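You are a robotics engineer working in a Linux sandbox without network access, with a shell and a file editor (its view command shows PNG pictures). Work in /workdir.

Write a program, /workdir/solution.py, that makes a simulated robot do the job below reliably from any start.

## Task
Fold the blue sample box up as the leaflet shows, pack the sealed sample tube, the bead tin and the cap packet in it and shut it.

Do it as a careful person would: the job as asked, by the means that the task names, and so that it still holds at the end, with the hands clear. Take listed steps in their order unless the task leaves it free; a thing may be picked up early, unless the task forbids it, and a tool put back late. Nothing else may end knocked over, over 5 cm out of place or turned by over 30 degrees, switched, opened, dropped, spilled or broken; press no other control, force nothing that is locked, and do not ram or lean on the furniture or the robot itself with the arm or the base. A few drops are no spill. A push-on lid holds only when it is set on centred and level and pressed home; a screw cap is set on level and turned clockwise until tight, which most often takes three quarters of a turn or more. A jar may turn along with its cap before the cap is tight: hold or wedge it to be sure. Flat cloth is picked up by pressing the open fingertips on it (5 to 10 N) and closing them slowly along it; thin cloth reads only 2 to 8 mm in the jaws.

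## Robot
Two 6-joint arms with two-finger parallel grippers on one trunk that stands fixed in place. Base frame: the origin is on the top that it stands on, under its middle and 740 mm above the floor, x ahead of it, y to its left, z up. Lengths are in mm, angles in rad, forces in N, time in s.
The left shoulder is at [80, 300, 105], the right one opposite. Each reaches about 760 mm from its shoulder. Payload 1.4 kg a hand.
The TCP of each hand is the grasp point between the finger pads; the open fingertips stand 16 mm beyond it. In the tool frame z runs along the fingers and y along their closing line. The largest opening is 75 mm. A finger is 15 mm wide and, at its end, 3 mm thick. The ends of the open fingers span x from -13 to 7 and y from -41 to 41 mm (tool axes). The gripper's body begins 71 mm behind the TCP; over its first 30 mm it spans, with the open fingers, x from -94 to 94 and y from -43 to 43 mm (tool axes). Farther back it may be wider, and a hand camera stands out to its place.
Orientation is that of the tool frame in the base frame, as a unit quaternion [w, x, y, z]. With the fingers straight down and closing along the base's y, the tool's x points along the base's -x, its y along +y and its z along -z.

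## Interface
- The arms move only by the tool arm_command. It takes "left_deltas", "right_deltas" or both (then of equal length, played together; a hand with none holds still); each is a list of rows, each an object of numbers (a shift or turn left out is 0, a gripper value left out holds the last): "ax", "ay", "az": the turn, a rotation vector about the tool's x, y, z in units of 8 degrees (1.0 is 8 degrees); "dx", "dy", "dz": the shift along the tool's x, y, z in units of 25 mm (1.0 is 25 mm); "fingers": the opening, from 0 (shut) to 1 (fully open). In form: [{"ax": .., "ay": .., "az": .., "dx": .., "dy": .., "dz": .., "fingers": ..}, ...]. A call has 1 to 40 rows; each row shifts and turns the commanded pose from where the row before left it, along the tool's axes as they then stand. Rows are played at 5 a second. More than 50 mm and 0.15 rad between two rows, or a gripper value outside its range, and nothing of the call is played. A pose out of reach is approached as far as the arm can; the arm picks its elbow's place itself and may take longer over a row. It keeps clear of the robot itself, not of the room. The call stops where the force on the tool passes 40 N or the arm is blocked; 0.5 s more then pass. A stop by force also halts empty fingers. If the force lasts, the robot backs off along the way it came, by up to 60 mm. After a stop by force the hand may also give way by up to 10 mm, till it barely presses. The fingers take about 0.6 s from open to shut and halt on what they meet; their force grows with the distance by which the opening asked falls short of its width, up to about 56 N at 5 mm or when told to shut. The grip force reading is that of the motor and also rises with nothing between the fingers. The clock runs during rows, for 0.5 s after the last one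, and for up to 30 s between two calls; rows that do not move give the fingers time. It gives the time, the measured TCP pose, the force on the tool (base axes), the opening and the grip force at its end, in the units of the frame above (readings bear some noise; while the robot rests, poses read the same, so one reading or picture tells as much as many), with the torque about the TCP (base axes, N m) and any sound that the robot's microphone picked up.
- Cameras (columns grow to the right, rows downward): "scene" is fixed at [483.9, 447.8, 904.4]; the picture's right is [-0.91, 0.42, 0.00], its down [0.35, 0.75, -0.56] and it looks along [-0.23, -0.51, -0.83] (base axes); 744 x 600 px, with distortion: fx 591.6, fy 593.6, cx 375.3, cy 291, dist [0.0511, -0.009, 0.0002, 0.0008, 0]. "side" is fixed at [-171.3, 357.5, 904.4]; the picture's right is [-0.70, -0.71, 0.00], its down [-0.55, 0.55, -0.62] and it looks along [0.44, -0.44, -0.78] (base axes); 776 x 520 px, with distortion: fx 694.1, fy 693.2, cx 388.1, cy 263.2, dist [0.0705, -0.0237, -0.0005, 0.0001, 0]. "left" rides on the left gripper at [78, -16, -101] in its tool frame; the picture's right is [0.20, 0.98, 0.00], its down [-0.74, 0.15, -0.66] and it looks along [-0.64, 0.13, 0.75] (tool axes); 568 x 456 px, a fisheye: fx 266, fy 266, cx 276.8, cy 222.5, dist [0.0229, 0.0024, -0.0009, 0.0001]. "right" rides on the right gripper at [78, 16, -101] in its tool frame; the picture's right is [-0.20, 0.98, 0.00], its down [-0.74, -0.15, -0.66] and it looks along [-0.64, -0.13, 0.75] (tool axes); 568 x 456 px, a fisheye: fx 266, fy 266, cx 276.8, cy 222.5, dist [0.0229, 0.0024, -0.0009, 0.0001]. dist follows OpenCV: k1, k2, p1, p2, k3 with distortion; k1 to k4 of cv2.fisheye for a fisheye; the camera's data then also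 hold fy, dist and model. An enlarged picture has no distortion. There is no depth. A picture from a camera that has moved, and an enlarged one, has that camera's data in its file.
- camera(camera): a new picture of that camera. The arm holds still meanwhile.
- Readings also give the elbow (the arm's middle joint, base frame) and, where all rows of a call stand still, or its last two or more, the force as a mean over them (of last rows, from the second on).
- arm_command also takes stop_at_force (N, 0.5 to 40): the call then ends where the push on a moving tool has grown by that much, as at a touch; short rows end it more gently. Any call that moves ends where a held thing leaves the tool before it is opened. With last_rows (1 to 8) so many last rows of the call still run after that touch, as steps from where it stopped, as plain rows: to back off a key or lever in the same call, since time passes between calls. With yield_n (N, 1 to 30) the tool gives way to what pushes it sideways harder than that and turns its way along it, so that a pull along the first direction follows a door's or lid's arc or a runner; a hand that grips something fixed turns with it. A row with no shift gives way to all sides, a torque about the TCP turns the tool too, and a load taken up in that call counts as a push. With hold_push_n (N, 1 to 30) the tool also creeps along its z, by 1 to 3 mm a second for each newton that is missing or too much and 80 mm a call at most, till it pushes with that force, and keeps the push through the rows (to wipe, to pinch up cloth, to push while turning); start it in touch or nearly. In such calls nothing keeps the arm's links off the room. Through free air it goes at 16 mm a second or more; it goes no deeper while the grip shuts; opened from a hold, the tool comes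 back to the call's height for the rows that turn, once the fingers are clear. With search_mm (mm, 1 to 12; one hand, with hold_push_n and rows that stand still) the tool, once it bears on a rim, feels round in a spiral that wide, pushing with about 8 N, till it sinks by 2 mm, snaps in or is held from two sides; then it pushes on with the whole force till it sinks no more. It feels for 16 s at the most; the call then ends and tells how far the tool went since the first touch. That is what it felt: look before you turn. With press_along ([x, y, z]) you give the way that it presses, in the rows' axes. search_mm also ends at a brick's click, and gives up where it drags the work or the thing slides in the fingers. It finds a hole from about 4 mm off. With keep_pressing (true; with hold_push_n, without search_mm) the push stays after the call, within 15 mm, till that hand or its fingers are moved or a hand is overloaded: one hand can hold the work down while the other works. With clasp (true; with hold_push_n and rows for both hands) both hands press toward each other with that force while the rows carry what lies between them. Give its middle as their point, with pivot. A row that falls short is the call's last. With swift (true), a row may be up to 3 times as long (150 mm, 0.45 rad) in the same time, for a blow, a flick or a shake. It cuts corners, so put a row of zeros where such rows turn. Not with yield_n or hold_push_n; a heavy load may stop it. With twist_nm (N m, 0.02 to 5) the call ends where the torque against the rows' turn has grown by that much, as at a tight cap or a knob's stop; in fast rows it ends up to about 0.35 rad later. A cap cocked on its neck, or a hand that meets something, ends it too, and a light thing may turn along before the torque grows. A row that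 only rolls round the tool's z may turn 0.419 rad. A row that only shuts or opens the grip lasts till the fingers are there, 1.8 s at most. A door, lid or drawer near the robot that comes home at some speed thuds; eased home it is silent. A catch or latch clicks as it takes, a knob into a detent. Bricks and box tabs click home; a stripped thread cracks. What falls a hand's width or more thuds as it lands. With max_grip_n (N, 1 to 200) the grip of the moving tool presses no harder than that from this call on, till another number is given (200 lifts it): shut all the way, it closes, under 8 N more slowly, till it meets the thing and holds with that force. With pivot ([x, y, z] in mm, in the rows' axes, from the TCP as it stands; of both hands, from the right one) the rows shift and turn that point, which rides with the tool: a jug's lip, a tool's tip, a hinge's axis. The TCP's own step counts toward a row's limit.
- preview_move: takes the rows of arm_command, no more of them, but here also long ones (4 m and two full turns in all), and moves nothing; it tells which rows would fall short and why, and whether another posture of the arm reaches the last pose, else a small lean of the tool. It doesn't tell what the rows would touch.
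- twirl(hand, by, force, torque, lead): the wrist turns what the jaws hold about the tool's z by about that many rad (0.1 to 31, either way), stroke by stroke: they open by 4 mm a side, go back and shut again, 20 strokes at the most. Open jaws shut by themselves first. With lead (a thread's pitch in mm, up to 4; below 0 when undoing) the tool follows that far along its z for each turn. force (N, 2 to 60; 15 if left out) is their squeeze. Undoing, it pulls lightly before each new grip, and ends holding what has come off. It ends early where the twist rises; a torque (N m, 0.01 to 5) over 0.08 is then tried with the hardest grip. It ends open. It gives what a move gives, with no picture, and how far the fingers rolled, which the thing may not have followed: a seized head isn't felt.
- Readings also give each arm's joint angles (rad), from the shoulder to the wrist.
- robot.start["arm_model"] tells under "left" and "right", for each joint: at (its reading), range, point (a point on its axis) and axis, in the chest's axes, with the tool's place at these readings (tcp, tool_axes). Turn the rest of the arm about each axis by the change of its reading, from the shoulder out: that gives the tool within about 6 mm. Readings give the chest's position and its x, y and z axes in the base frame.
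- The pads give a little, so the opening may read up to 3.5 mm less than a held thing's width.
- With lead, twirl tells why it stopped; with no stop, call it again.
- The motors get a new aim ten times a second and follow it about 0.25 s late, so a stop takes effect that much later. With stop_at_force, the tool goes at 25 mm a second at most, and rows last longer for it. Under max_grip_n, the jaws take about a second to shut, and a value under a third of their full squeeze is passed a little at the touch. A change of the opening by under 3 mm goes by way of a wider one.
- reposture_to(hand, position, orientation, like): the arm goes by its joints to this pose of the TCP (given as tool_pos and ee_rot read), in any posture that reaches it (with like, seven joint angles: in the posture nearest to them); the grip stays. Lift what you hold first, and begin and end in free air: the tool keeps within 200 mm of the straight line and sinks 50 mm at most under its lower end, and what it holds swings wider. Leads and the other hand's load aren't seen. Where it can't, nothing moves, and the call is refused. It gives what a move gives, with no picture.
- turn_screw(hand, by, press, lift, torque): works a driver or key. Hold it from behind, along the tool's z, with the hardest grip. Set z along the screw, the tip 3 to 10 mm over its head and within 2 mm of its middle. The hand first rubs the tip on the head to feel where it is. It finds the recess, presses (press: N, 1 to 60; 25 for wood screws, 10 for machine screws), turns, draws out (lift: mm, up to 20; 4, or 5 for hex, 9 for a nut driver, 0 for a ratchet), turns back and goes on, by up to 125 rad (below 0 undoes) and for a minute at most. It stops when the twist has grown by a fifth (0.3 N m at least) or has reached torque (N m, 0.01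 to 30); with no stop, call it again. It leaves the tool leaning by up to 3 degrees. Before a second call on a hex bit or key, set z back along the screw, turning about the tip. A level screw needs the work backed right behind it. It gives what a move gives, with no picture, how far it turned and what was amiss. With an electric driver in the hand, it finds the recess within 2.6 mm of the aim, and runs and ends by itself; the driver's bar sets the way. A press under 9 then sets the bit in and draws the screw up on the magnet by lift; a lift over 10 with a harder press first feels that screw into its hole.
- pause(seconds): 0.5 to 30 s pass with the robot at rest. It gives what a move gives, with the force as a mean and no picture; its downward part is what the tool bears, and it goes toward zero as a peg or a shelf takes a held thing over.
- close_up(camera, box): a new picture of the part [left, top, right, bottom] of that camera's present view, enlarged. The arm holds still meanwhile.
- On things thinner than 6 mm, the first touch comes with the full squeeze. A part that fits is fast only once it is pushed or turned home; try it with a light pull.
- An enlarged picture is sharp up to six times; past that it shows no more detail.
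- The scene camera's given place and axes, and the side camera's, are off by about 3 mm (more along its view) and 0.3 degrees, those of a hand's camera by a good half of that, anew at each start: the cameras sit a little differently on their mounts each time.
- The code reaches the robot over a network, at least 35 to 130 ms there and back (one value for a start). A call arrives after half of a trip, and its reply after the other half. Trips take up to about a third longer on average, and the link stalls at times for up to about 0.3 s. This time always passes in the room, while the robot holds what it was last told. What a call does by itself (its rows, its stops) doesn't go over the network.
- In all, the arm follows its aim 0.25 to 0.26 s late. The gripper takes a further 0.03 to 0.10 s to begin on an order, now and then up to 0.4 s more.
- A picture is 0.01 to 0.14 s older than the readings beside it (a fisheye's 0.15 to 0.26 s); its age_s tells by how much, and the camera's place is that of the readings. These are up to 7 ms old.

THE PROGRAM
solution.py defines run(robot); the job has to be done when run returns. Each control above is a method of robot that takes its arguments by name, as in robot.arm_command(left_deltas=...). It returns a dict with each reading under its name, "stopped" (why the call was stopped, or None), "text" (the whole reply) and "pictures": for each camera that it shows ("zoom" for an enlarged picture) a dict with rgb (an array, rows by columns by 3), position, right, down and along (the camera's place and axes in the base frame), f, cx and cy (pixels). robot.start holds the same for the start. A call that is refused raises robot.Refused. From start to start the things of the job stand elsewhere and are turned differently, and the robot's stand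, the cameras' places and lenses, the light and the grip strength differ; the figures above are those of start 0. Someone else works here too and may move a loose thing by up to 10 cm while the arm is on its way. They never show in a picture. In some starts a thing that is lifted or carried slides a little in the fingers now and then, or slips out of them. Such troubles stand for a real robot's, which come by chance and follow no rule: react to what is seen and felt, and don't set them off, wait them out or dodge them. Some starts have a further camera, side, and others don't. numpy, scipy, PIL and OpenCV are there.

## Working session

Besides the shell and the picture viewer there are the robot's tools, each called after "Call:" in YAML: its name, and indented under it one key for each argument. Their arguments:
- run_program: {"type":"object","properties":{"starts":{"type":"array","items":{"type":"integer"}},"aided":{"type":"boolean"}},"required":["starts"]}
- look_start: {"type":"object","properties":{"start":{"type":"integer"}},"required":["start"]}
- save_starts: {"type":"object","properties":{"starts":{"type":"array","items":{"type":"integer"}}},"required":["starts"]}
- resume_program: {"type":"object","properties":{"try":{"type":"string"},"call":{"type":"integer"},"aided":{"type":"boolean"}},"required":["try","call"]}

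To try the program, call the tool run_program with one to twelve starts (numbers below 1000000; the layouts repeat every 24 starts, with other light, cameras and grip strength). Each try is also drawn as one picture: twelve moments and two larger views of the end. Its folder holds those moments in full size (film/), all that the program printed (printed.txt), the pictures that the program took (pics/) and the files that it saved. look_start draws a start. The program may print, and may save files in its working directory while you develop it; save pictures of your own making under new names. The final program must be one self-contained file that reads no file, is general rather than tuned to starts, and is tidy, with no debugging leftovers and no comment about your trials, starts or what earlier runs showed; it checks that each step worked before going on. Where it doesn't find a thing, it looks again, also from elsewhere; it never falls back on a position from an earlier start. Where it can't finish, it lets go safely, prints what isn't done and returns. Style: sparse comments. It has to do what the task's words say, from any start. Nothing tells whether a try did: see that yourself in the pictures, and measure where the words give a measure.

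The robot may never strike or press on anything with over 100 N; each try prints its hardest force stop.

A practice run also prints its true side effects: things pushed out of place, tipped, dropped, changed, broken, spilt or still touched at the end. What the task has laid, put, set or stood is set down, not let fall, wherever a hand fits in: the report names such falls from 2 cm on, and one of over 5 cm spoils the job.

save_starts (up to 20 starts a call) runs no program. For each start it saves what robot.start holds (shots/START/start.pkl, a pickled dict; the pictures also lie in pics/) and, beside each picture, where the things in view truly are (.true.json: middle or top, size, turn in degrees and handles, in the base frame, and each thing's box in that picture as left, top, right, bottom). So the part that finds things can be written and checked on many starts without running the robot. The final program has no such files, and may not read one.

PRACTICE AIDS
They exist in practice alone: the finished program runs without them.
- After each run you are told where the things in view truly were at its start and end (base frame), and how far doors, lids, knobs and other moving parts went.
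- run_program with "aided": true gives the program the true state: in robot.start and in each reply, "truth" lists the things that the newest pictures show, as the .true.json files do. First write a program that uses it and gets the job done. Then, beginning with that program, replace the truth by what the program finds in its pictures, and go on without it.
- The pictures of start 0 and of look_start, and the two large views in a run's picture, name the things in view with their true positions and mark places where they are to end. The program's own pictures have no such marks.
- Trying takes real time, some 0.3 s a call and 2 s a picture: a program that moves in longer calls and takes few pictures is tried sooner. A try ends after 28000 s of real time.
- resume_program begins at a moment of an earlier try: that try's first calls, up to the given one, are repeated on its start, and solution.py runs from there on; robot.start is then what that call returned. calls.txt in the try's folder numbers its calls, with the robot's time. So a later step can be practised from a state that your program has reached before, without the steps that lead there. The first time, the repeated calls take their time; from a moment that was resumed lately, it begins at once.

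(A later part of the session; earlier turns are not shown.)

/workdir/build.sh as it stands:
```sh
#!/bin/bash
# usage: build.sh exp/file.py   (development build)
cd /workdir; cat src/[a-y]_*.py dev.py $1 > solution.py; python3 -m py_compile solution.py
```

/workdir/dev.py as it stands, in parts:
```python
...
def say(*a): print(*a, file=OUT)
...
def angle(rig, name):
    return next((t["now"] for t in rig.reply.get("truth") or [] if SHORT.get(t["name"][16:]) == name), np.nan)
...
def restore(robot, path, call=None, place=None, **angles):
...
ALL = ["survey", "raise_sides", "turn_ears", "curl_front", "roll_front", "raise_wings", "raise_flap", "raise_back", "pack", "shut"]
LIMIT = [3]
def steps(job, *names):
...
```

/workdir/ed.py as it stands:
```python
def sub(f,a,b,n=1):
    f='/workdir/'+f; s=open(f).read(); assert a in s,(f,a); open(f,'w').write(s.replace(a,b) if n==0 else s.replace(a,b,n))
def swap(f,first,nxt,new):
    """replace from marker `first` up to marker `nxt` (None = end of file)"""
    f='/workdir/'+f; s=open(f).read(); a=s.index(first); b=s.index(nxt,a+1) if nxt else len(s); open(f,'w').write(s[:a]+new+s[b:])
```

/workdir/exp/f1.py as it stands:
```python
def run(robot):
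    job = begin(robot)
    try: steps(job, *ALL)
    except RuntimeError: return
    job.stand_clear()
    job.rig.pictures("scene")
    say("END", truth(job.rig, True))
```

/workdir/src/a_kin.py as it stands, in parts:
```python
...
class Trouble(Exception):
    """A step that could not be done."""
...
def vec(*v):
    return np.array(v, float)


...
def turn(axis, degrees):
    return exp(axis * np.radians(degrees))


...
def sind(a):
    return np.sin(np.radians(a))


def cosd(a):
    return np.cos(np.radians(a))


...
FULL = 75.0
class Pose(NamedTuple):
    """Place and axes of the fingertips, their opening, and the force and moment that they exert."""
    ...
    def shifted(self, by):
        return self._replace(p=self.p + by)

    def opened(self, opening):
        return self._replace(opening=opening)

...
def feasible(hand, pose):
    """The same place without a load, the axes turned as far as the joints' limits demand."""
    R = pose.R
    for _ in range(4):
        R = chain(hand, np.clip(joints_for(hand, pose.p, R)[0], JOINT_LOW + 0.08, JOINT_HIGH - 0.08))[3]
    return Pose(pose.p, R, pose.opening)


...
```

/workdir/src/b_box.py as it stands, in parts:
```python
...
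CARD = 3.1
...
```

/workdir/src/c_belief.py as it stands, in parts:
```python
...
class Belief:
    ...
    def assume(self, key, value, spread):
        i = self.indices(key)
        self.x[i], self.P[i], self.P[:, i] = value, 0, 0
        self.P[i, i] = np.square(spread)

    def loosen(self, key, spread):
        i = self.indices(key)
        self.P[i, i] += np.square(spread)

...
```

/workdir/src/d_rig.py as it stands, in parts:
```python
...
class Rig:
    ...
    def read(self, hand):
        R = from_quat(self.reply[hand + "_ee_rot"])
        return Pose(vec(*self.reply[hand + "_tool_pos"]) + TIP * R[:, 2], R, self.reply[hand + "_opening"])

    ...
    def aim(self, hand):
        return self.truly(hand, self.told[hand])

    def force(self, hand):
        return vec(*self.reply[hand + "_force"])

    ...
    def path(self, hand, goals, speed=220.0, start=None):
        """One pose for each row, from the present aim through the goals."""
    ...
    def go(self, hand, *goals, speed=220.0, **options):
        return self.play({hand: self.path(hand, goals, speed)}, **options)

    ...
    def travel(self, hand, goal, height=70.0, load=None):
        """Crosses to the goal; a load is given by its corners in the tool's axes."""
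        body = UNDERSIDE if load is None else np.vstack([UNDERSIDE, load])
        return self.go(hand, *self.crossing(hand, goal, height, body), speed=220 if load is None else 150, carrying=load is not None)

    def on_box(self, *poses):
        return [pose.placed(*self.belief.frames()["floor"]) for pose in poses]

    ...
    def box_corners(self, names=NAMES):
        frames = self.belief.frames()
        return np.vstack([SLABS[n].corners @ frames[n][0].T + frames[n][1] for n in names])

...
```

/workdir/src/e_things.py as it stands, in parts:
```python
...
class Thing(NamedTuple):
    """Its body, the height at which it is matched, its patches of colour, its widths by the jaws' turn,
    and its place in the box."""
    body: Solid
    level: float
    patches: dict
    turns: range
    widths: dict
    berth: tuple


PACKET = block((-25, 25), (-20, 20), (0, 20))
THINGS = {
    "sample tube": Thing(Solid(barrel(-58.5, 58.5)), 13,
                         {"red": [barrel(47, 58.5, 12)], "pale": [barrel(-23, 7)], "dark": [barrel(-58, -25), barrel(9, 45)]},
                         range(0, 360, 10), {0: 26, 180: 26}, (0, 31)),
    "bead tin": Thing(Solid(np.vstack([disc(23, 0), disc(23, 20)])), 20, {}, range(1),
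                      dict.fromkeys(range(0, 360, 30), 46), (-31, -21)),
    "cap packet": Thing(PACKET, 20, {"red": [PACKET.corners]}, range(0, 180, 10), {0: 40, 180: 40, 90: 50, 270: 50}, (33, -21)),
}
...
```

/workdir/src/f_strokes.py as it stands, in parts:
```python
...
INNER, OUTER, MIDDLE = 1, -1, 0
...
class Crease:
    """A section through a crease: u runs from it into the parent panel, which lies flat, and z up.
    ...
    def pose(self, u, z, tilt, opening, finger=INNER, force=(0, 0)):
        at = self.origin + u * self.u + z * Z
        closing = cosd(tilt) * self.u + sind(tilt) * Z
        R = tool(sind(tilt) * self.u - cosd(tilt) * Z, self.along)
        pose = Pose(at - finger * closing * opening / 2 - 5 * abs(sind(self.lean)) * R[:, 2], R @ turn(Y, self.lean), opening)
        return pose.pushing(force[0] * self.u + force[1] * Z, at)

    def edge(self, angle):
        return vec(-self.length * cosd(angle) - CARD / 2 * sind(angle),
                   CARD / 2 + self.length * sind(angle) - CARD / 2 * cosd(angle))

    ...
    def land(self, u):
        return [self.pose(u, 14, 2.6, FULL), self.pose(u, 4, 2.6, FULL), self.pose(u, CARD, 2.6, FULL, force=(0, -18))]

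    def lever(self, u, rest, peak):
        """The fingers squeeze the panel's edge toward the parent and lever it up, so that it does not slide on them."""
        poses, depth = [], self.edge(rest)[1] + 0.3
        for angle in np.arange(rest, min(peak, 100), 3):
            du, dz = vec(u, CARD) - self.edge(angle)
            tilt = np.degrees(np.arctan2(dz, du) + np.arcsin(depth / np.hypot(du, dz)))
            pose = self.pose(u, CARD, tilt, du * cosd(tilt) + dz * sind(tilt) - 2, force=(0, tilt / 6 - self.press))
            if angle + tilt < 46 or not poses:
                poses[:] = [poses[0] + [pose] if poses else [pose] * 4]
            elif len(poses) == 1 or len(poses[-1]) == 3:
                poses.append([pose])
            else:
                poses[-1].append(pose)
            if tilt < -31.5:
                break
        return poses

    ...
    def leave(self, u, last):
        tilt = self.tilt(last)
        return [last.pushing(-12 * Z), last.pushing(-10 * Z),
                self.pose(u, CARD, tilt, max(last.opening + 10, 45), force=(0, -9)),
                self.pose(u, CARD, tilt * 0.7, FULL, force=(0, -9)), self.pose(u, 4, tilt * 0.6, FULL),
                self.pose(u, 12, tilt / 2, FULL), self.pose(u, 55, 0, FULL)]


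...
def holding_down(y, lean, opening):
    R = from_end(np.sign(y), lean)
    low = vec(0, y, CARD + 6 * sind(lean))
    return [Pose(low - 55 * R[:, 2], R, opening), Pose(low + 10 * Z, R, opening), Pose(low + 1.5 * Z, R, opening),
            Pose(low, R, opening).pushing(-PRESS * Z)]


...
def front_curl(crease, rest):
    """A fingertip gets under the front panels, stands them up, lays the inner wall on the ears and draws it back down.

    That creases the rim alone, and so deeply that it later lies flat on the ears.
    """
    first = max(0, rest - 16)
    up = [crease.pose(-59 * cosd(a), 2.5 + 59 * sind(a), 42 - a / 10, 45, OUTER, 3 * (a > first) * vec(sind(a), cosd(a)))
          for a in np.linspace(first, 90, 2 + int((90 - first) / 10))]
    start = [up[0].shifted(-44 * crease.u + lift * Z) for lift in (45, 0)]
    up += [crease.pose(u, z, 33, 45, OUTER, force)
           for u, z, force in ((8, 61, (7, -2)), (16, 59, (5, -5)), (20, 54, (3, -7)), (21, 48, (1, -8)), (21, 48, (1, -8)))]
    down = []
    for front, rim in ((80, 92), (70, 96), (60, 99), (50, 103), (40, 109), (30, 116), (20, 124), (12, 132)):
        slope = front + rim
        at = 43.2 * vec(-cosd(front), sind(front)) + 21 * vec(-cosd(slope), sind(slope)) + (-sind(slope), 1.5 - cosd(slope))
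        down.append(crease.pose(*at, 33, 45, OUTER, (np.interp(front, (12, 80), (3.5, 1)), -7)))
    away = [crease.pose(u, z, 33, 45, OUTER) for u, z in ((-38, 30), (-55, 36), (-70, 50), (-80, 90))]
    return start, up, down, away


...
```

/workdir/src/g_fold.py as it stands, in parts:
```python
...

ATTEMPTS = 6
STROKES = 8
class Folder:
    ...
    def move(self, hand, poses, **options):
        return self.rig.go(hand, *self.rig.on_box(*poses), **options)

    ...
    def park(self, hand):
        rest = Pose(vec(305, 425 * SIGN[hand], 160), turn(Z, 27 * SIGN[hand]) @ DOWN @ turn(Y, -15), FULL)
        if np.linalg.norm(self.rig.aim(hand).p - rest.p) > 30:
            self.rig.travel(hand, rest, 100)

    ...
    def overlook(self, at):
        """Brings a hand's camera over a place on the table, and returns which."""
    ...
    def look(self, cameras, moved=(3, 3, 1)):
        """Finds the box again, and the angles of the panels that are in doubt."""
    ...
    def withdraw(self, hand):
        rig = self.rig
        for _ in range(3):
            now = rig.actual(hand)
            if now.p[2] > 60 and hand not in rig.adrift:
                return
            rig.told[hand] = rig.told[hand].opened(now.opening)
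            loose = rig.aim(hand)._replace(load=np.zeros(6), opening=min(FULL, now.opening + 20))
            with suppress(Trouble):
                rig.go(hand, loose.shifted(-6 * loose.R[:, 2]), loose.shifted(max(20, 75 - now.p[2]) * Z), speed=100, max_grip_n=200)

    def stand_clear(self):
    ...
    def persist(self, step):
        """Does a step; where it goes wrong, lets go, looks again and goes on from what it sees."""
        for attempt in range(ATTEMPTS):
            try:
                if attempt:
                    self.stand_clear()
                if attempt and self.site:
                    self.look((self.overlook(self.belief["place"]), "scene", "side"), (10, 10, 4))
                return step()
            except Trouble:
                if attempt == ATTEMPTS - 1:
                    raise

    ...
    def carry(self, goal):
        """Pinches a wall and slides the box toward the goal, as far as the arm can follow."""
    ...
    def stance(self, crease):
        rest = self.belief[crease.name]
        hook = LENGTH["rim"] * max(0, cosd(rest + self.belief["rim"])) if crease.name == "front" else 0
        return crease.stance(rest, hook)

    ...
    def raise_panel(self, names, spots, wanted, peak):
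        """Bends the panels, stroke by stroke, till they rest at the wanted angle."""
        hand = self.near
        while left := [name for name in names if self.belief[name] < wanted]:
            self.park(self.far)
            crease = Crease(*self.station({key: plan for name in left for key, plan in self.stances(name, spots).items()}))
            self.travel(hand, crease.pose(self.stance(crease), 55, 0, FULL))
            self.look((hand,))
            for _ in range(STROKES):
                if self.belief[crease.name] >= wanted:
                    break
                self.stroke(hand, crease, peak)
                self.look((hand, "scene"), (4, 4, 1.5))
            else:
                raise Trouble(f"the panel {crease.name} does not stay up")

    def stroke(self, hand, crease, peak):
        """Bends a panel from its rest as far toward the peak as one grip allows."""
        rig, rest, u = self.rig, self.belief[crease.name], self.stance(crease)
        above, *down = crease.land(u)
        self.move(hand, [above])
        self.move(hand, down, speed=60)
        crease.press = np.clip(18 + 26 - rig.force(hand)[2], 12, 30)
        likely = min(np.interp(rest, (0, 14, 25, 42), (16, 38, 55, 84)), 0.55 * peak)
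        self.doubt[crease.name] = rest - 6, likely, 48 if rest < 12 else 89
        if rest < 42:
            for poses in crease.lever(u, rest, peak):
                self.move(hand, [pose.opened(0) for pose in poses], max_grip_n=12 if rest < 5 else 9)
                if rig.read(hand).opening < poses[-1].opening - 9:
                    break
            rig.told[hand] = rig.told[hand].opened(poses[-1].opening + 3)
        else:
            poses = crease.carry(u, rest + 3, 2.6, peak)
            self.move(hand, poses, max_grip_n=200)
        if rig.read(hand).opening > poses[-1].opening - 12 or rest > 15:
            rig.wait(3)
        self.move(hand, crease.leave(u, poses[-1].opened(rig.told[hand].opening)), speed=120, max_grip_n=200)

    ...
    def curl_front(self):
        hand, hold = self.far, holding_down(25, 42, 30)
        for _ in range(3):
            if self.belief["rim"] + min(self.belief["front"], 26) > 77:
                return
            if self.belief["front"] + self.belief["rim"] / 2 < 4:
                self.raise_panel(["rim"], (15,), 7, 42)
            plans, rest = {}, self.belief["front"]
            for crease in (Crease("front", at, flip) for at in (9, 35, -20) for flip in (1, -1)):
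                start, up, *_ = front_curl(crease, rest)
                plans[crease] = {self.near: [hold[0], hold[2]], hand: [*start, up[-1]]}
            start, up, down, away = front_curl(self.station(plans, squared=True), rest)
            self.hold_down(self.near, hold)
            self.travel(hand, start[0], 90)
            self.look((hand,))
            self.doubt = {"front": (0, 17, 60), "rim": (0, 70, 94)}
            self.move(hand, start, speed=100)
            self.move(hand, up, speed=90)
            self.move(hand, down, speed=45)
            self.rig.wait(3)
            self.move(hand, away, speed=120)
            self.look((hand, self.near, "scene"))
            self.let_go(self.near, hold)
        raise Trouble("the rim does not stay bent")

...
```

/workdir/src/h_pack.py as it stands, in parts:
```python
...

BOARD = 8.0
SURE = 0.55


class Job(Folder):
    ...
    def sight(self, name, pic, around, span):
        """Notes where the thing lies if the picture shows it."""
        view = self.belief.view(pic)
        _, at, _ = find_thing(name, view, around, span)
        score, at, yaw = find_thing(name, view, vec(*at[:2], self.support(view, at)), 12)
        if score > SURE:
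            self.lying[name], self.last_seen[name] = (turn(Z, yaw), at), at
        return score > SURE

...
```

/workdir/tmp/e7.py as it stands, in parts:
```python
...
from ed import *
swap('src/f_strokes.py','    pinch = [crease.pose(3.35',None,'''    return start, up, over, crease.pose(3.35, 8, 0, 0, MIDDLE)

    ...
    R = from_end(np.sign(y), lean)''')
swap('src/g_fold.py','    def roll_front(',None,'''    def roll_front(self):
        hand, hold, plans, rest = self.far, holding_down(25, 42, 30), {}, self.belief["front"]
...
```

```bash
cd /workdir && cat > tmp/e.py <<'EOF'
import sys; sys.path.insert(0, '/workdir')
from ed import *
sub('src/f_strokes.py', '''        return [self.pose(u, 14, 2.6, FULL), self.pose(u, 4, 2.6, FULL), self.pose(u, CARD, 2.6, FULL, force=(0, -18))]''',
'''        """The fingertips touch before the arm leans on them, so that they stay where they land."""
        return [self.pose(u, z, 2.6, FULL) for z in (14, 4, -1, -1)] + [self.pose(u, CARD, 2.6, FULL, force=(0, -18))]''')
sub('src/f_strokes.py', 'for angle in np.arange(rest, min(peak, 100), 3):', 'for angle in np.arange(rest, min(peak, 100), 6 if rest < 12 else 3):')
sub('src/f_strokes.py', 'if poses else [pose] * 4]', 'if poses else [pose] * 2]')
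sub('src/f_strokes.py', 'Pose(low + 1.5 * Z, R, opening),', 'Pose(low - 3 * Z, R, opening),')
sub('src/f_strokes.py', '''    up = [crease.pose(-59 * cosd(a), 2.5 + 59 * sind(a), 42 - a / 10, 45, OUTER, 3 * (a > first) * vec(sind(a), cosd(a)))
          for a''', '''    up = [crease.pose(-59 * cosd(a), 2 + 59 * sind(a), np.interp(a, (0, 45, 90), (53, 38, 33)), 45, OUTER,
                      3 * (a > first) * vec(sind(a), cosd(a))) for a''')
sub('src/g_fold.py', '''            self.move(hand, up, speed=90)
''', '''            self.move(hand, up[:1], speed=35)
            self.move(hand, up[1:], speed=90)
''')
sub('src/g_fold.py', '''            for poses in crease.lever(u, rest, peak):
''', '''            stages = crease.lever(u, rest, peak)
            self.move(hand, [stages[0][0].opened(0)] * 3, max_grip_n=7)
            for poses in stages:
''')
sub('src/g_fold.py', '''            self.move(hand, poses, max_grip_n=200)
''', '''            closing = [poses[0].opened(opening) for opening in np.arange(FULL, poses[0].opening, -6)]
            self.move(hand, closing + poses, max_grip_n=200)
''')
sub('src/g_fold.py', '''            rig.told[hand] = rig.told[hand].opened(now.opening)
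            loose = rig.aim(hand)._replace(load=np.zeros(6), opening=min(FULL, now.opening + 20))
            with suppress(Trouble):
                rig.go(hand, loose.shifted(-6 * loose.R[:, 2]), loose.shifted(max(20, 75 - now.p[2]) * Z), speed=100, max_grip_n=200)
''', '''            slack = 16 * (now.opening > rig.told[hand].opening + 1)
            loose = rig.aim(hand)._replace(load=np.zeros(6), opening=min(FULL, now.opening + slack))
            out = feasible(hand, loose.shifted(-50 * loose.R[:, 2]))
            with suppress(Trouble):
                rig.go(hand, loose, loose, out, feasible(hand, out.shifted(max(10, 75 - out.p[2]) * Z)), speed=100, max_grip_n=200)
''')
sub('src/g_fold.py', '''                    self.look((self.overlook(self.belief["place"]), "scene", "side"), (10, 10, 4))
''', '''                    middle = self.rig.box_corners(["floor", *self.doubt]).mean(0)
                    self.belief.loosen("folds", 2.5 * (self.belief["folds"] > 30))
                    self.look((self.overlook(middle), "scene", "side"), (10, 10, 4))
''')
sub('src/g_fold.py', '''            else:
                raise Trouble(f"the panel {crease.name} does not stay up")''', '''            else:
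                self.rig.barred[hand].append(self.rig.on_box(crease.land(self.stance(crease))[1])[0])
                raise Trouble(f"the panel {crease.name} does not stay up")''')
sub('src/g_fold.py', 'ATTEMPTS = 6', 'ATTEMPTS = 8')
sub('src/h_pack.py', 'BOARD = 8.0\nSURE = 0.55\n', 'BOARD = 8.0\n')
sub('src/h_pack.py', '''        if score > SURE:
            self.lying[name], self.last_seen[name] = (turn(Z, yaw), at), at
        return score > SURE''', '''        if found := score > THINGS[name].sure * (1 if span > 50 else 0.8):
            self.lying[name], self.last_seen[name] = (turn(Z, yaw), at), at
        return found''')
sub('src/e_things.py', '''    and its place in the box."""''', '''    its place in the box, and the score from which a match is trusted."""''')
sub('src/e_things.py', '    berth: tuple\n', '    berth: tuple\n    sure: float\n')
sub('src/e_things.py', '(0, 31)),', '(0, 31), 0.44),')
sub('src/e_things.py', '(-31, -21)),', '(-31, -21), 0.62),')
sub('src/e_things.py', ', {0: 40, 180: 40, 90: 50, 270: 50}, (33, -21)),', ',\n                        {0: 40, 180: 40, 90: 50, 270: 50}, (33, -21), 0.62),')
EOF
python3 tmp/e.py
cat > exp/w2.py <<'EOF'
def run(robot):
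    job = restore(robot, "068_start14/roll_front")
    steps(job, "raise_wings", "raise_flap")
EOF
./build.sh exp/w2.py
cat > k.sh <<'EOF'
#!/bin/bash
# strokes only: k.sh RUN_DIR [pattern]
cd /workdir; sed -E 's/^[0-9.]+ //; s/\[ +/[/g; s/\(the readings.*//; s/ z[012] t0//; s/\.[0-9]?([] ])/\1/g' $1/out.txt | grep -E "${2:-stroke|station|TROUBLE|scan}" | grep -vE "stroke.* o7[45] g0 *$" | cut -c1-${3:-150}; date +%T
EOF
chmod +x k.sh
```

```text
(no output)
```

Call:
resume_program:
  try: "068_start14"
  call: 221
  aided: true

```text
start 14: the program ran to its end; ended at 622 s after 102 calls; force stops 1, the hardest at 41 N; side effects: none; picture: runs/070_start14/film.png
truly, at the start (base frame, mm): blue sample box middle [201.0, -184.0, 2.0], turned -2.0 degrees; sealed sample tube middle [368.0, 276.0, 21.0], turned -70.0 degrees; blue sample box inside top [201.0, -182.0, 3.0], turned -2.0 degrees; bead tin middle [263.0, 282.0, 18.0], turned -70.0 degrees; cap packet middle [292.0, 203.0, 18.0], turned -66.0 degrees; sample board middle [320.0, 258.0, 7.0], turned -70.0 degrees; blue sample box right front ear middle [300.0, -281.0, 2.0], turned to -0.0 degrees (shut 90.0, open 0.0); blue sample box right side middle [304.0, -188.0, 2.0], turned to 0.0 degrees (shut 90.0, open 0.0); blue sample box wall top middle [197.0, -299.0, 2.0], turned to -0.0 degrees (shut 90.0, open 0.0); blue sample box front wall middle [198.0, -274.0, 2.0], turned to -0.0 degrees (shut 90.0, open 0.0); blue sample box inner wall middle [196.0, -324.0, 2.0], turned to 0.0 degrees (shut 90.0, open 0.0); blue sample box right back ear middle [308.0, -98.0, 2.0], turned to 0.0 degrees (shut 90.0, open 0.0); blue sample box back wall middle [205.0, -93.0, 2.0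], turned to -0.0 degrees (shut 90.0, open 0.0); green wiping cloth middle [292.0, -568.0, 19.0], its own corners [[317.0, -637.0, 1.0], [380.0, -557.0, 19.0], [342.0, -530.0, 19.0], [229.0, -650.0, 1.0]], 28% lying open; blue sample box lid flap middle [212.0, 73.0, 2.0], turned to 0.0 degrees (shut 90.0, open 0.0); blue sample box right lid wing middle [302.0, -9.0, 2.0], turned to 0.0 degrees (shut 90.0, open 0.0)
truly, at the end (base frame, mm): blue sample box middle [305.0, -73.0, 2.0], turned -176.0 degrees; sealed sample tube middle [368.0, 276.0, 21.0], turned -70.0 degrees; blue sample box inside top [305.0, -75.0, 3.0], turned -176.0 degrees; bead tin middle [263.0, 282.0, 18.0], turned -70.0 degrees; cap packet middle [292.0, 203.0, 18.0], turned -66.0 degrees; blue sample box lid flap middle [322.0, -322.0, 16.0], turned to 58.3 degrees (shut 90.0, open 0.0); blue sample box lid middle [317.0, -249.0, 2.0], turned to 0.0 degrees (shut 90.0, open 0.0); blue sample box right lid wing middle [240.0, -257.0, 18.0], turned to 89.5 degrees (shut 90.0, open 0.0); blue sample box left lid wing middle [396.0, -246.0, 17.0], turned to 82.4 degrees (shut 90.0, open 0.0); blue sample box back wall middle [311.0, -164.0, 2.0], turned to -0.0 degrees (shut 90.0, open 0.0); blue sample box right back ear middle [252.0, -144.0, 23.0], turned to 87.6 degrees (shut 90.0, open 0.0); blue sample box left back ear middle [367.0, -134.0, 23.0], turned to 91.9 degrees (shut 90.0, open 0.0); sample board middle [320.0, 258.0, 7.0], turned -70.0 degrees; green wiping cloth middle [292.0, -568.0, 19.0], its own corners [[317.0, -637.0, 1.0], [380.0, -557.0, 19.0], [342.0, -530.0, 19.0], [229.0, -650.0, 1.0]], 28% lying open; blue sample box left side middle [387.0, -68.0, 23.0], turned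 to 88.7 degrees (shut 90.0, open 0.0); blue sample box right side middle [223.0, -79.0, 23.0], turned to 88.7 degrees (shut 90.0, open 0.0)
truly, parts that move: blue sample box right front ear turns from 90 (shut) to 0 (open) degrees: -0 at the start, -0 to 89.5 on the way, 89.5 at the end; blue sample box right side turns from 90 (shut) to 0 (open) degrees: 0 at the start, 0 to 88.7 on the way, 88.7 at the end; blue sample box wall top turns from 90 (shut) to 0 (open) degrees: -0 at the start, -0 to 82.6 on the way, 82.6 at the end; blue sample box front wall turns from 90 (shut) to 0 (open) degrees: -0 at the start, -0 to 89.3 on the way, 89.3 at the end; blue sample box inner wall turns from 90 (shut) to 0 (open) degrees: 0 at the start, 0 to 96.4 on the way, 96.3 at the end; blue sample box right back ear turns from 90 (shut) to 0 (open) degrees: 0 at the start, 0 to 87.7 on the way, 87.6 at the end; blue sample box back wall turns from 90 (shut) to 0 (open) degrees: -0 at the start, -0.2 to 0.1 on the way, -0 at the end; blue sample box lid flap turns from 90 (shut) to 0 (open) degrees: 0 at the start, 0 to 102.4 on the way, 58.3 at the end
```

```bash
cd /workdir && sed -E 's/^[0-9.]+ //; s/\[ +/[/g; s/\(the readings.*//; s/ z[012] t0//; s/\.[0-9]?([] ])/\1/g' runs/070_start14/out.txt | grep -E "stroke|station|TROUBLE|scan" | grep -vE "F\[-?[0-2] -?[0-2] -?[0-2]\] o7" | cut -c1-150
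```

```text
station ['wing-', 0, 1] 0.1s [300 -85 179] margin 0.41 crowd 2
#227 stroke:1473 |r [-80 186 -2] d[-0 0 -3] r[0 0 -0] F[2 -1 21] o74 g0  
#228 stroke:1479 |r [-75 187 -3] d[0 1 -5] r[0 -0 -0] F[0 -2 26] o65 g10 box 302 -85 180  
#229 stroke:1481 |r [-46 187 -1 ] d[18 1 -18] r[-0 -4 -1 ] F[7 -3 30] o17 g0 box 304 -85 180  
   scan wing- -6..48 -> 0 true 0
#234 stroke:1473 |r [-78 186 -2] d[1 0 -4 ] r[0 -0 -0] F[3 -1 17] o74 g0  
#235 stroke:1479 |r [-76 186 -5] d[-0 0 -6] r[0 -0 -0] F[0 -1 25] o67 g5  
#236 stroke:1481 |r [-75 188 14] d[0 0 0] r[0 0 0] F[-1 0 7] o52 g0 box 306 -86 180 wing-=18  ['stopped in row 14 (right hand): the force on the tool 
TROUBLE raise_wings stopped in row 14 (right hand): the force on the tool passed its limit at 41 N 
   scan wing- -6..48 -> 19 true 18
station ['wing-', 0, 1] 0.1s [302 -85 179 ] margin 0.41 crowd 1
#248 stroke:1473 |r [-76 186 -1] d[1 0 -3] r[0 -0 -0] F[4 0 21] o74 g0  
#249 stroke:1479 |r [-75 186 -3 ] d[-1 0 -4] r[0 -0 -0] F[1 -1 24] o64 g9 box 305 -86 179  
#250 stroke:1481 |r [-64 186 2] d[3 0 -8] r[-0 -1 -0] F[-2 -1 26] o54 g7 wing-=58  
#251 stroke:1481 |r [-62 187 4 ] d[3 1 -8] r[-0 -0 -0] F[0 0 25] o52 g7 wing-=66  
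#252 stroke:1481 |r [-54 188 1] d[10 2 -12 ] r[-0 -2 -0] F[0 -1 24] o33 g0 wing-=102  
   scan wing- 13..89 -> 82 true 83
station ['wing+', 0, -1] 0.0s [299 -84 178] margin 0.07 crowd 0
#260 stroke:1473 |r [84 185 -1] d[5 -0 -3 ] r[-0 -1 0] F[-2 -1 15] o74 g0 box 300 -84 179  
#261 stroke:1479 |r [87 187 -4 ] d[11 1 -5] r[-0 -2 0 ] F[1 -4 32] o69 g7 box 299 -85 178 wing+=2  
#262 stroke:1481 |r [62 185 7] d[-2 -0 -10] r[-0 0 1] F[-4 0 29] o31 g0 box 297 -84 178 wing+=4  
   scan wing+ -6..48 -> 7 true 4
#267 stroke:1473 |r [87 184 -1] d[8 -1 -3] r[-0 -1 -0] F[-2 -1 15] o74 g1  
#268 stroke:1479 |r [88 185 -4] d[12 -0 -5] r[-0 -2 -0 ] F[-2 -2 24] o66 g10 box 296 -83 179  
#269 stroke:1481 |r [64 184 8] d[0 -1 -8] r[-0 -0 1] F[0 0 22] o35 g0 wing+=19  
   scan wing+ -1..48 -> 21 true 19
#274 stroke:1473 |r [85 186 -2 ] d[7 0 -3] r[-0 -1 0] F[-2 -2 14] o74 g1  
#275 stroke:1479 |r [87 187 -5 ] d[13 1 -6] r[-0 -2 -0 ] F[-1 -2 29] o66 g7 box 296 -83 179  
#276 stroke:1481 |r [77 187 6] d[9 1 -4] r[-0 -2 0] F[0 -1 26] o57 g5 wing+=60  
#277 stroke:1481 |r [75 187 8] d[8 1 -4] r[-0 -2 0] F[-2 -2 28] o53 g5 wing+=72  
#278 stroke:1481 |r [67 186 7] d[3 0 -5] r[-0 -1 0] F[-3 -1 24] o41 g0 wing+=96  
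   scan wing+ 14..89 -> 70 true 65
#284 stroke:1473 |r [84 185 -1] d[7 -0 -3] r[-0 -1 0] F[-2 0 12] o75 g1  
#285 stroke:1488 |r [54 186 1] d[5 0 -5] r[-0 -1 0] F[0 -2 30] o19 g0 wing+=155  
   scan wing+ 63..89 -> 89 true 90
station ['flap', 0, 1] 0.0s [306 -78 184] margin 0.40 crowd 0
#293 stroke:1473 |r [2 244 -1] d[2 2 -2] r[1 -1 0] F[-1 -5 17] o74 g0  
#294 stroke:1479 |r [4 243 -3] d[4 5 -5] r[1 -1 0] F[-1 1 27] o70 g5 box 308 -80 -176  
#295 stroke:1481 |r [4 220 6] d[4 -5 -11] r[-1 -0 -1] F[-3 -3 27] o27 g0 box 308 -82 -176 flap=8  
   scan flap -6..48 -> 12 true 8
#300 stroke:1473 |r [2 244 -2] d[2 2 -3] r[1 -0 0] F[-3 -4 18] o74 g0  
#301 stroke:1479 |r [4 241 -4] d[4 4 -5] r[1 -1 0] F[-2 0 25] o67 g6 box 308 -83 -176  
#302 stroke:1481 |r [4 236 8] d[4 5 -5 ] r[1 -1 0] F[-3 0 27] o55 g8 flap=51  
#303 stroke:1481 |r [2 233 11] d[2 7 -3] r[2 -1 0] F[-2 5 23] o48 g7 flap=63  
#304 stroke:1481 |r [2 233 11] d[2 9 -4 ] r[2 -0 0] F[-4 4 23] o45 g7 box 308 -81 -176  
   scan flap 5..48 -> 33 true 33
#310 stroke:1473 |r [2 244 -1] d[2 2 -3] r[1 -0 0] F[0 -2 15] o74 g0  
#311 stroke:1479 |r [5 239 -4] d[5 5 -6] r[1 -1 0] F[-3 0 29] o62 g7 box 306 -77 -176  
#312 stroke:1481 |r [5 232 -2] d[5 -0 -7 ] r[-0 -1 0] F[-3 1 26] o47 g3 flap=66  
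   scan flap 27..89 -> 47 true 47
#318 stroke:1473 |r [2 244 -2 ] d[2 2 -3] r[0 -0 -0 ] F[-1 -6 16] o74 g0  
#319 stroke:1488 |r [3 221 6] d[3 0 -5] r[0 -1 -0] F[-2 0 26] o37 g0 box 305 -74 -176 flap=102  
   scan flap 41..89 -> 61 true 58
```

```bash
cd /workdir && cat > exp/w3.py <<'EOF'
PRE, LEV, BIAS, STEP = 12, 6, 1.5, 3
def first(job, name, flip):
    rig = job.rig; hand = job.near
    crease = Crease(name, 0, flip)
    job.travel(hand, crease.pose(job.stance(crease), 55, 0, FULL))
    job.look((hand,), (5, 5, 2))
    u = job.stance(crease)
    above, *down = crease.land(u)
    job.move(hand, [above] + down, speed=60)
    crease.press = np.clip(18 + 22 - rig.force(hand)[2], 12, 24)
    job.move(hand, [crease.pose(u, CARD, 2.8 + BIAS, 0, force=(0, -crease.press))._replace(p=crease.pose(u, CARD, 2.8 + BIAS, 68).p)] * 4, max_grip_n=PRE)
    poses = crease.lever(u, 0, 155)[0][1:]
    job.move(hand, [p.opened(0) for p in poses[:8]], max_grip_n=LEV)
    say("RESULT", name, angle(rig, name), rig.read(hand).opening)
    rig.told[hand] = rig.told[hand].opened(poses[7].opening + 3)
    job.move(hand, crease.leave(u, poses[7].opened(rig.told[hand].opening)), speed=120, max_grip_n=200)
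    job.belief.assume(name, angle(rig, name), 1)
def run(robot):
    job = restore(robot, "068_start14/roll_front")
    job.park(job.far)
    for name, flip in (("wing-", 1), ("flap", 1), ("wing+", -1)):
        try: first(job, name, flip)
        except Trouble: job.withdraw(job.near)
EOF
./build.sh exp/w3.py
```

```text
(no output)
```

Call:
resume_program:
  try: "068_start14"
  call: 221
  aided: true

```text
start 14: the program ran to its end; ended at 483 s after 20 calls; force stops 0; side effects: none; picture: runs/071_start14/film.png
truly, at the start (base frame, mm): blue sample box middle [201.0, -184.0, 2.0], turned -2.0 degrees; sealed sample tube middle [368.0, 276.0, 21.0], turned -70.0 degrees; blue sample box inside top [201.0, -182.0, 3.0], turned -2.0 degrees; bead tin middle [263.0, 282.0, 18.0], turned -70.0 degrees; cap packet middle [292.0, 203.0, 18.0], turned -66.0 degrees; sample board middle [320.0, 258.0, 7.0], turned -70.0 degrees; blue sample box right front ear middle [300.0, -281.0, 2.0], turned to -0.0 degrees (shut 90.0, open 0.0); blue sample box right side middle [304.0, -188.0, 2.0], turned to 0.0 degrees (shut 90.0, open 0.0); blue sample box wall top middle [197.0, -299.0, 2.0], turned to -0.0 degrees (shut 90.0, open 0.0); blue sample box front wall middle [198.0, -274.0, 2.0], turned to -0.0 degrees (shut 90.0, open 0.0); blue sample box inner wall middle [196.0, -324.0, 2.0], turned to 0.0 degrees (shut 90.0, open 0.0); blue sample box right back ear middle [308.0, -98.0, 2.0], turned to 0.0 degrees (shut 90.0, open 0.0); blue sample box back wall middle [205.0, -93.0, 2.0], turned to -0.0 degrees (shut 90.0, open 0.0); green wiping cloth middle [292.0, -568.0, 19.0], its own corners [[317.0, -637.0, 1.0], [380.0, -557.0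, 19.0], [342.0, -530.0, 19.0], [229.0, -650.0, 1.0]], 28% lying open; blue sample box lid flap middle [212.0, 73.0, 2.0], turned to 0.0 degrees (shut 90.0, open 0.0); blue sample box right lid wing middle [302.0, -9.0, 2.0], turned to 0.0 degrees (shut 90.0, open 0.0)
truly, at the end (base frame, mm): blue sample box middle [299.0, -90.0, 2.0], turned 179.0 degrees; sealed sample tube middle [368.0, 276.0, 21.0], turned -70.0 degrees; blue sample box inside top [299.0, -92.0, 3.0], turned 179.0 degrees; bead tin middle [263.0, 282.0, 18.0], turned -70.0 degrees; cap packet middle [292.0, 203.0, 18.0], turned -66.0 degrees; blue sample box right lid wing middle [204.0, -268.0, 3.0], turned to 3.6 degrees (shut 90.0, open 0.0); blue sample box lid middle [298.0, -266.0, 2.0], turned to 0.0 degrees (shut 90.0, open 0.0); blue sample box lid flap middle [297.0, -347.0, 2.0], turned to 0.4 degrees (shut 90.0, open 0.0); blue sample box right back ear middle [241.0, -156.0, 23.0], turned to 87.6 degrees (shut 90.0, open 0.0); blue sample box back wall middle [298.0, -181.0, 2.0], turned to -0.0 degrees (shut 90.0, open 0.0); blue sample box left lid wing middle [391.0, -270.0, 2.0], turned to 0.5 degrees (shut 90.0, open 0.0); blue sample box left back ear middle [356.0, -155.0, 23.0], turned to 92.1 degrees (shut 90.0, open 0.0); blue sample box right side middle [217.0, -89.0, 23.0], turned to 88.6 degrees (shut 90.0, open 0.0); sample board middle [320.0, 258.0, 7.0], turned -70.0 degrees; blue sample box left side middle [381.0, -91.0, 23.0], turned to 88.6 degrees (shut 90.0, open 0.0); blue sample box right front ear middle [245.0, -24.0, 24.0], turned to 89.5 degrees (shut 90.0, open 0.0)
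truly, parts that move: blue sample box right front ear turns from 90 (shut) to 0 (open) degrees: -0 at the start, -0 to 89.5 on the way, 89.5 at the end; blue sample box right side turns from 90 (shut) to 0 (open) degrees: 0 at the start, 0 to 88.6 on the way, 88.6 at the end; blue sample box wall top turns from 90 (shut) to 0 (open) degrees: -0 at the start, -0 to 82.6 on the way, 82.6 at the end; blue sample box front wall turns from 90 (shut) to 0 (open) degrees: -0 at the start, -0 to 89.3 on the way, 89.3 at the end; blue sample box inner wall turns from 90 (shut) to 0 (open) degrees: 0 at the start, 0 to 96.4 on the way, 96.4 at the end; blue sample box right back ear turns from 90 (shut) to 0 (open) degrees: 0 at the start, 0 to 87.7 on the way, 87.6 at the end; blue sample box back wall turns from 90 (shut) to 0 (open) degrees: -0 at the start, -0.1 to 0.1 on the way, -0 at the end; blue sample box lid flap turns from 90 (shut) to 0 (open) degrees: 0 at the start, 0 to 0.4 on the way, 0.4 at the end
```

```bash
cd /workdir && sed -E 's/^[0-9.]+ //; s/\[ +/[/g; s/\(the readings.*//; s/ z[012] t0//' runs/071_start14/out.txt | grep -E "first|RESULT" | grep -vE "F\[-?[0-2] -?[0-2] -?[0-2]\] o7" | cut -c1-150
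```

```text
#226 first:1931 |r [-80.7 186.3 -2.4] d[-1. 0.3 -3.8] r[0.4 0.3 -0.5] F[0 -2 20] o74.6 g0  
#227 first:1933 |r [-79.2 187.9 -3.9] d[-2.9 1.9 -4.5] r[0.6 0.7 -0.4] F[-1 -1 21] o63.4 g9 box 305 -85 -180  
#228 first:1935 |r [-65.3 187.6 3.8] d[6.7 1.6 -8.9] r[0.3 -1.4 -0.8] F[-1 -1 19] o35.3 g0 box 306 -85 -180  
RESULT wing- 0.3 35.3
#232 first:1931 |r [1.3 244.4 -1.7] d[1.3 2.5 -3.1] r[1.2 -0. -0.3] F[-3 -6 21] o74.2 g0  
#233 first:1933 |r [2.5 245.6 -2.3] d[2.5 7.2 -2.8] r[2.2 -0.3 0. ] F[-2 0 24] o62.9 g9 box 302 -91 -180  
#234 first:1935 |r [1.2 233.8 6.5] d[1.2 -0.1 -5.7] r[0.4 -0.2 -0.6] F[-3 -1 14] o37.3 g0 box 303 -93 180  
RESULT flap 0.2 37.3
#238 first:1931 |r [86. 185.2 -2.7] d[6.3 -0.8 -4.1] r[0.1 -1.7 -0.2] F[-3 -1 19] o74.1 g0  
#239 first:1933 |r [88.5 186.1 -3.3] d[12.3 0.1 -3.8] r[0.2 -2.7 -0.8] F[3 -2 24] o63.1 g10 box 298 -90 180  
#240 first:1935 |r [73.8 183.3 6. ] d[1.8 -2.7 -6.7] r[-0.6 -0.6 0.4] F[1 1 8] o27.2 g0 box 295 -89 179 wing+=4  
RESULT wing+ 3.6 27.2
```

```bash
cd /workdir && sed -i 's/^PRE, LEV, BIAS, STEP = .*/PRE, LEV, BIAS, STEP = 12, 17, 1.5, 3/' exp/w3.py && ./build.sh exp/w3.py
```

```text
(no output)
```

Call:
resume_program:
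  try: "068_start14"
  call: 221
  aided: true

```text
start 14: the program ran to its end; ended at 481 s after 20 calls; force stops 0; side effects: none; picture: runs/072_start14/film.png
truly, at the start (base frame, mm): blue sample box middle [201.0, -184.0, 2.0], turned -2.0 degrees; sealed sample tube middle [368.0, 276.0, 21.0], turned -70.0 degrees; blue sample box inside top [201.0, -182.0, 3.0], turned -2.0 degrees; bead tin middle [263.0, 282.0, 18.0], turned -70.0 degrees; cap packet middle [292.0, 203.0, 18.0], turned -66.0 degrees; sample board middle [320.0, 258.0, 7.0], turned -70.0 degrees; blue sample box right front ear middle [300.0, -281.0, 2.0], turned to -0.0 degrees (shut 90.0, open 0.0); blue sample box right side middle [304.0, -188.0, 2.0], turned to 0.0 degrees (shut 90.0, open 0.0); blue sample box wall top middle [197.0, -299.0, 2.0], turned to -0.0 degrees (shut 90.0, open 0.0); blue sample box front wall middle [198.0, -274.0, 2.0], turned to -0.0 degrees (shut 90.0, open 0.0); blue sample box inner wall middle [196.0, -324.0, 2.0], turned to 0.0 degrees (shut 90.0, open 0.0); blue sample box right back ear middle [308.0, -98.0, 2.0], turned to 0.0 degrees (shut 90.0, open 0.0); blue sample box back wall middle [205.0, -93.0, 2.0], turned to -0.0 degrees (shut 90.0, open 0.0); green wiping cloth middle [292.0, -568.0, 19.0], its own corners [[317.0, -637.0, 1.0], [380.0, -557.0, 19.0], [342.0, -530.0, 19.0], [229.0, -650.0, 1.0]], 28% lying open; blue sample box lid flap middle [212.0, 73.0, 2.0], turned to 0.0 degrees (shut 90.0, open 0.0); blue sample box right lid wing middle [302.0, -9.0, 2.0], turned to 0.0 degrees (shut 90.0, open 0.0)
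truly, at the end (base frame, mm): blue sample box middle [299.0, -84.0, 2.0], turned 180.0 degrees; sealed sample tube middle [368.0, 276.0, 21.0], turned -70.0 degrees; blue sample box inside top [299.0, -85.0, 3.0], turned 180.0 degrees; bead tin middle [263.0, 282.0, 18.0], turned -70.0 degrees; cap packet middle [292.0, 203.0, 18.0], turned -66.0 degrees; blue sample box right lid wing middle [207.0, -263.0, 6.0], turned to 14.8 degrees (shut 90.0, open 0.0); blue sample box lid middle [299.0, -260.0, 2.0], turned to 0.0 degrees (shut 90.0, open 0.0); blue sample box lid flap middle [299.0, -340.0, 6.0], turned to 13.4 degrees (shut 90.0, open 0.0); blue sample box right back ear middle [242.0, -150.0, 24.0], turned to 87.6 degrees (shut 90.0, open 0.0); blue sample box back wall middle [299.0, -174.0, 2.0], turned to -0.0 degrees (shut 90.0, open 0.0); blue sample box left lid wing middle [392.0, -263.0, 5.0], turned to 14.3 degrees (shut 90.0, open 0.0); blue sample box left back ear middle [357.0, -148.0, 24.0], turned to 92.1 degrees (shut 90.0, open 0.0); blue sample box right side middle [217.0, -84.0, 23.0], turned to 88.6 degrees (shut 90.0, open 0.0); sample board middle [320.0, 258.0, 7.0], turned -70.0 degrees; blue sample box left side middle [381.0, -84.0, 23.0], turned to 88.6 degrees (shut 90.0, open 0.0); blue sample box right front ear middle [244.0, -18.0, 24.0], turned to 89.5 degrees (shut 90.0, open 0.0)
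truly, parts that move: blue sample box right front ear turns from 90 (shut) to 0 (open) degrees: -0 at the start, -0 to 89.5 on the way, 89.5 at the end; blue sample box right side turns from 90 (shut) to 0 (open) degrees: 0 at the start, 0 to 88.6 on the way, 88.6 at the end; blue sample box wall top turns from 90 (shut) to 0 (open) degrees: -0 at the start, -0 to 82.6 on the way, 82.6 at the end; blue sample box front wall turns from 90 (shut) to 0 (open) degrees: -0 at the start, -0 to 89.3 on the way, 89.3 at the end; blue sample box inner wall turns from 90 (shut) to 0 (open) degrees: 0 at the start, 0 to 96.4 on the way, 96.4 at the end; blue sample box right back ear turns from 90 (shut) to 0 (open) degrees: 0 at the start, 0 to 87.7 on the way, 87.6 at the end; blue sample box back wall turns from 90 (shut) to 0 (open) degrees: -0 at the start, -0.2 to 0.1 on the way, -0 at the end; blue sample box lid flap turns from 90 (shut) to 0 (open) degrees: 0 at the start, 0 to 13.4 on the way, 13.4 at the end
```

```bash
cd /workdir && sed -E 's/^[0-9.]+ //; s/\[ +/[/g; s/\(the readings.*//; s/ z[012] t0//' runs/072_start14/out.txt | grep -E "first|RESULT" | grep -vE "F\[-?[0-2] -?[0-2] -?[0-2]\] o7" | cut -c1-150
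```

```text
#226 first:1931 |r [-81.1 186.7 -2.3] d[-1.3 0.7 -3.7] r[0.4 0.3 -0.4] F[0 -1 20] o74.6 g0  
#227 first:1933 |r [-80.1 188. -4.1] d[-3.9 2. -4.7] r[0.7 0.9 -0.3] F[-4 -2 24] o61.4 g14 box 305 -85 -180  
#228 first:1935 |r [-73. 186.3 5.4] d[-0.9 0.3 -7.4] r[0.3 0.2 -0.4] F[-2 -1 19] o44.5 g0 wing-=14  
RESULT wing- 14.3 44.5
#232 first:1931 |r [1. 243.8 -1.6] d[1. 1.8 -3. ] r[1.3 -0.1 -0.3] F[-2 -5 21] o74.4 g0  
#233 first:1933 |r [2.6 245. -2.1] d[2.6 6.6 -2.7] r[2.2 -0.4 0.2] F[-3 0 22] o62.1 g10 box 299 -90 180  
#234 first:1935 |r [0.7 237.2 7. ] d[0.7 3.2 -5.2] r[1.2 -0.2 -0.4] F[-2 0 14] o38.3 g0 box 299 -90 179 flap=13  
RESULT flap 13.4 38.3
#238 first:1931 |r [85.7 186. -3.2] d[5.9 0. -4.6] r[0.2 -1.8 -0.1] F[-2 -2 21] o74.0 g0  
#239 first:1933 |r [87.3 186.6 -3.2] d[11.1 0.6 -3.7] r[0.2 -2.6 -0.7] F[2 -4 23] o62.3 g9 box 295 -84 179  
#240 first:1935 |r [82.1 185.6 10.6] d[10. -0.4 -2.2] r[0.3 -2.5 -0.5] F[2 1 8] o52.4 g0 box 296 -83 180 wing+=32  
RESULT wing+ 32.3 52.4
```

```bash
cd /workdir && cat > tmp/e.py <<'EOF'
import sys; sys.path.insert(0, '/workdir')
from ed import *
sub('src/f_strokes.py', 'np.arange(rest, min(peak, 100), 6 if rest < 12 else 3):', 'np.arange(rest, min(peak, 100), 3):')
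sub('src/f_strokes.py', '''    def lever(self, u, rest, peak):''', '''    def seat(self, u, rest):
        """The fingers meet the panel's edge, the outer one firmly on the table."""
        return self.pose(u, CARD, 4.2, u - self.edge(rest)[0] - 1, force=(0, -self.press))

    def lever(self, u, rest, peak):''')
swap('src/g_fold.py', '''        crease.press = np.clip(18 + 26''', '''        if rig.read(hand).opening > poses[-1].opening - 12''', '''        crease.press = np.clip(18 + 23 - rig.force(hand)[2], 12, 26)
        likely = min(np.interp(rest, (0, 14, 25, 42), (14, 38, 55, 84)), 0.55 * peak)
        self.doubt[crease.name] = rest - 6, likely, 48 if rest < 12 else 89
        if rest < 42:
            # a panel that lies flat is lifted by friction on its edge alone, which takes a harder squeeze and ends soon
            prise = rest < 5 and crease.name != "rim"
            self.move(hand, [crease.seat(u, rest).opened(0)] * 4, max_grip_n=12 if rest < 5 else 7)
            for poses in crease.lever(u, rest, 26 if prise else peak):
                self.move(hand, [pose.opened(0) for pose in poses], max_grip_n=17 if prise else 12 if rest < 11 else 9)
                if rig.read(hand).opening < poses[-1].opening - 9:
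                    break
            rig.told[hand] = rig.told[hand].opened(poses[-1].opening + 3)
        else:
            poses = crease.carry(u, rest + 3, 2.6, peak)
            closing = [poses[0].opened(opening) for opening in np.arange(FULL, poses[0].opening, -6)]
            self.move(hand, closing + poses, max_grip_n=200)
''')
sub('src/f_strokes.py', 'if poses else [pose] * 2]', 'if poses else [pose]]')
EOF
python3 tmp/e.py; sed -i 's/^LIMIT = \[3\]/LIMIT = [4]/' dev.py; ./build.sh exp/f1.py
```

```text
(no output)
```

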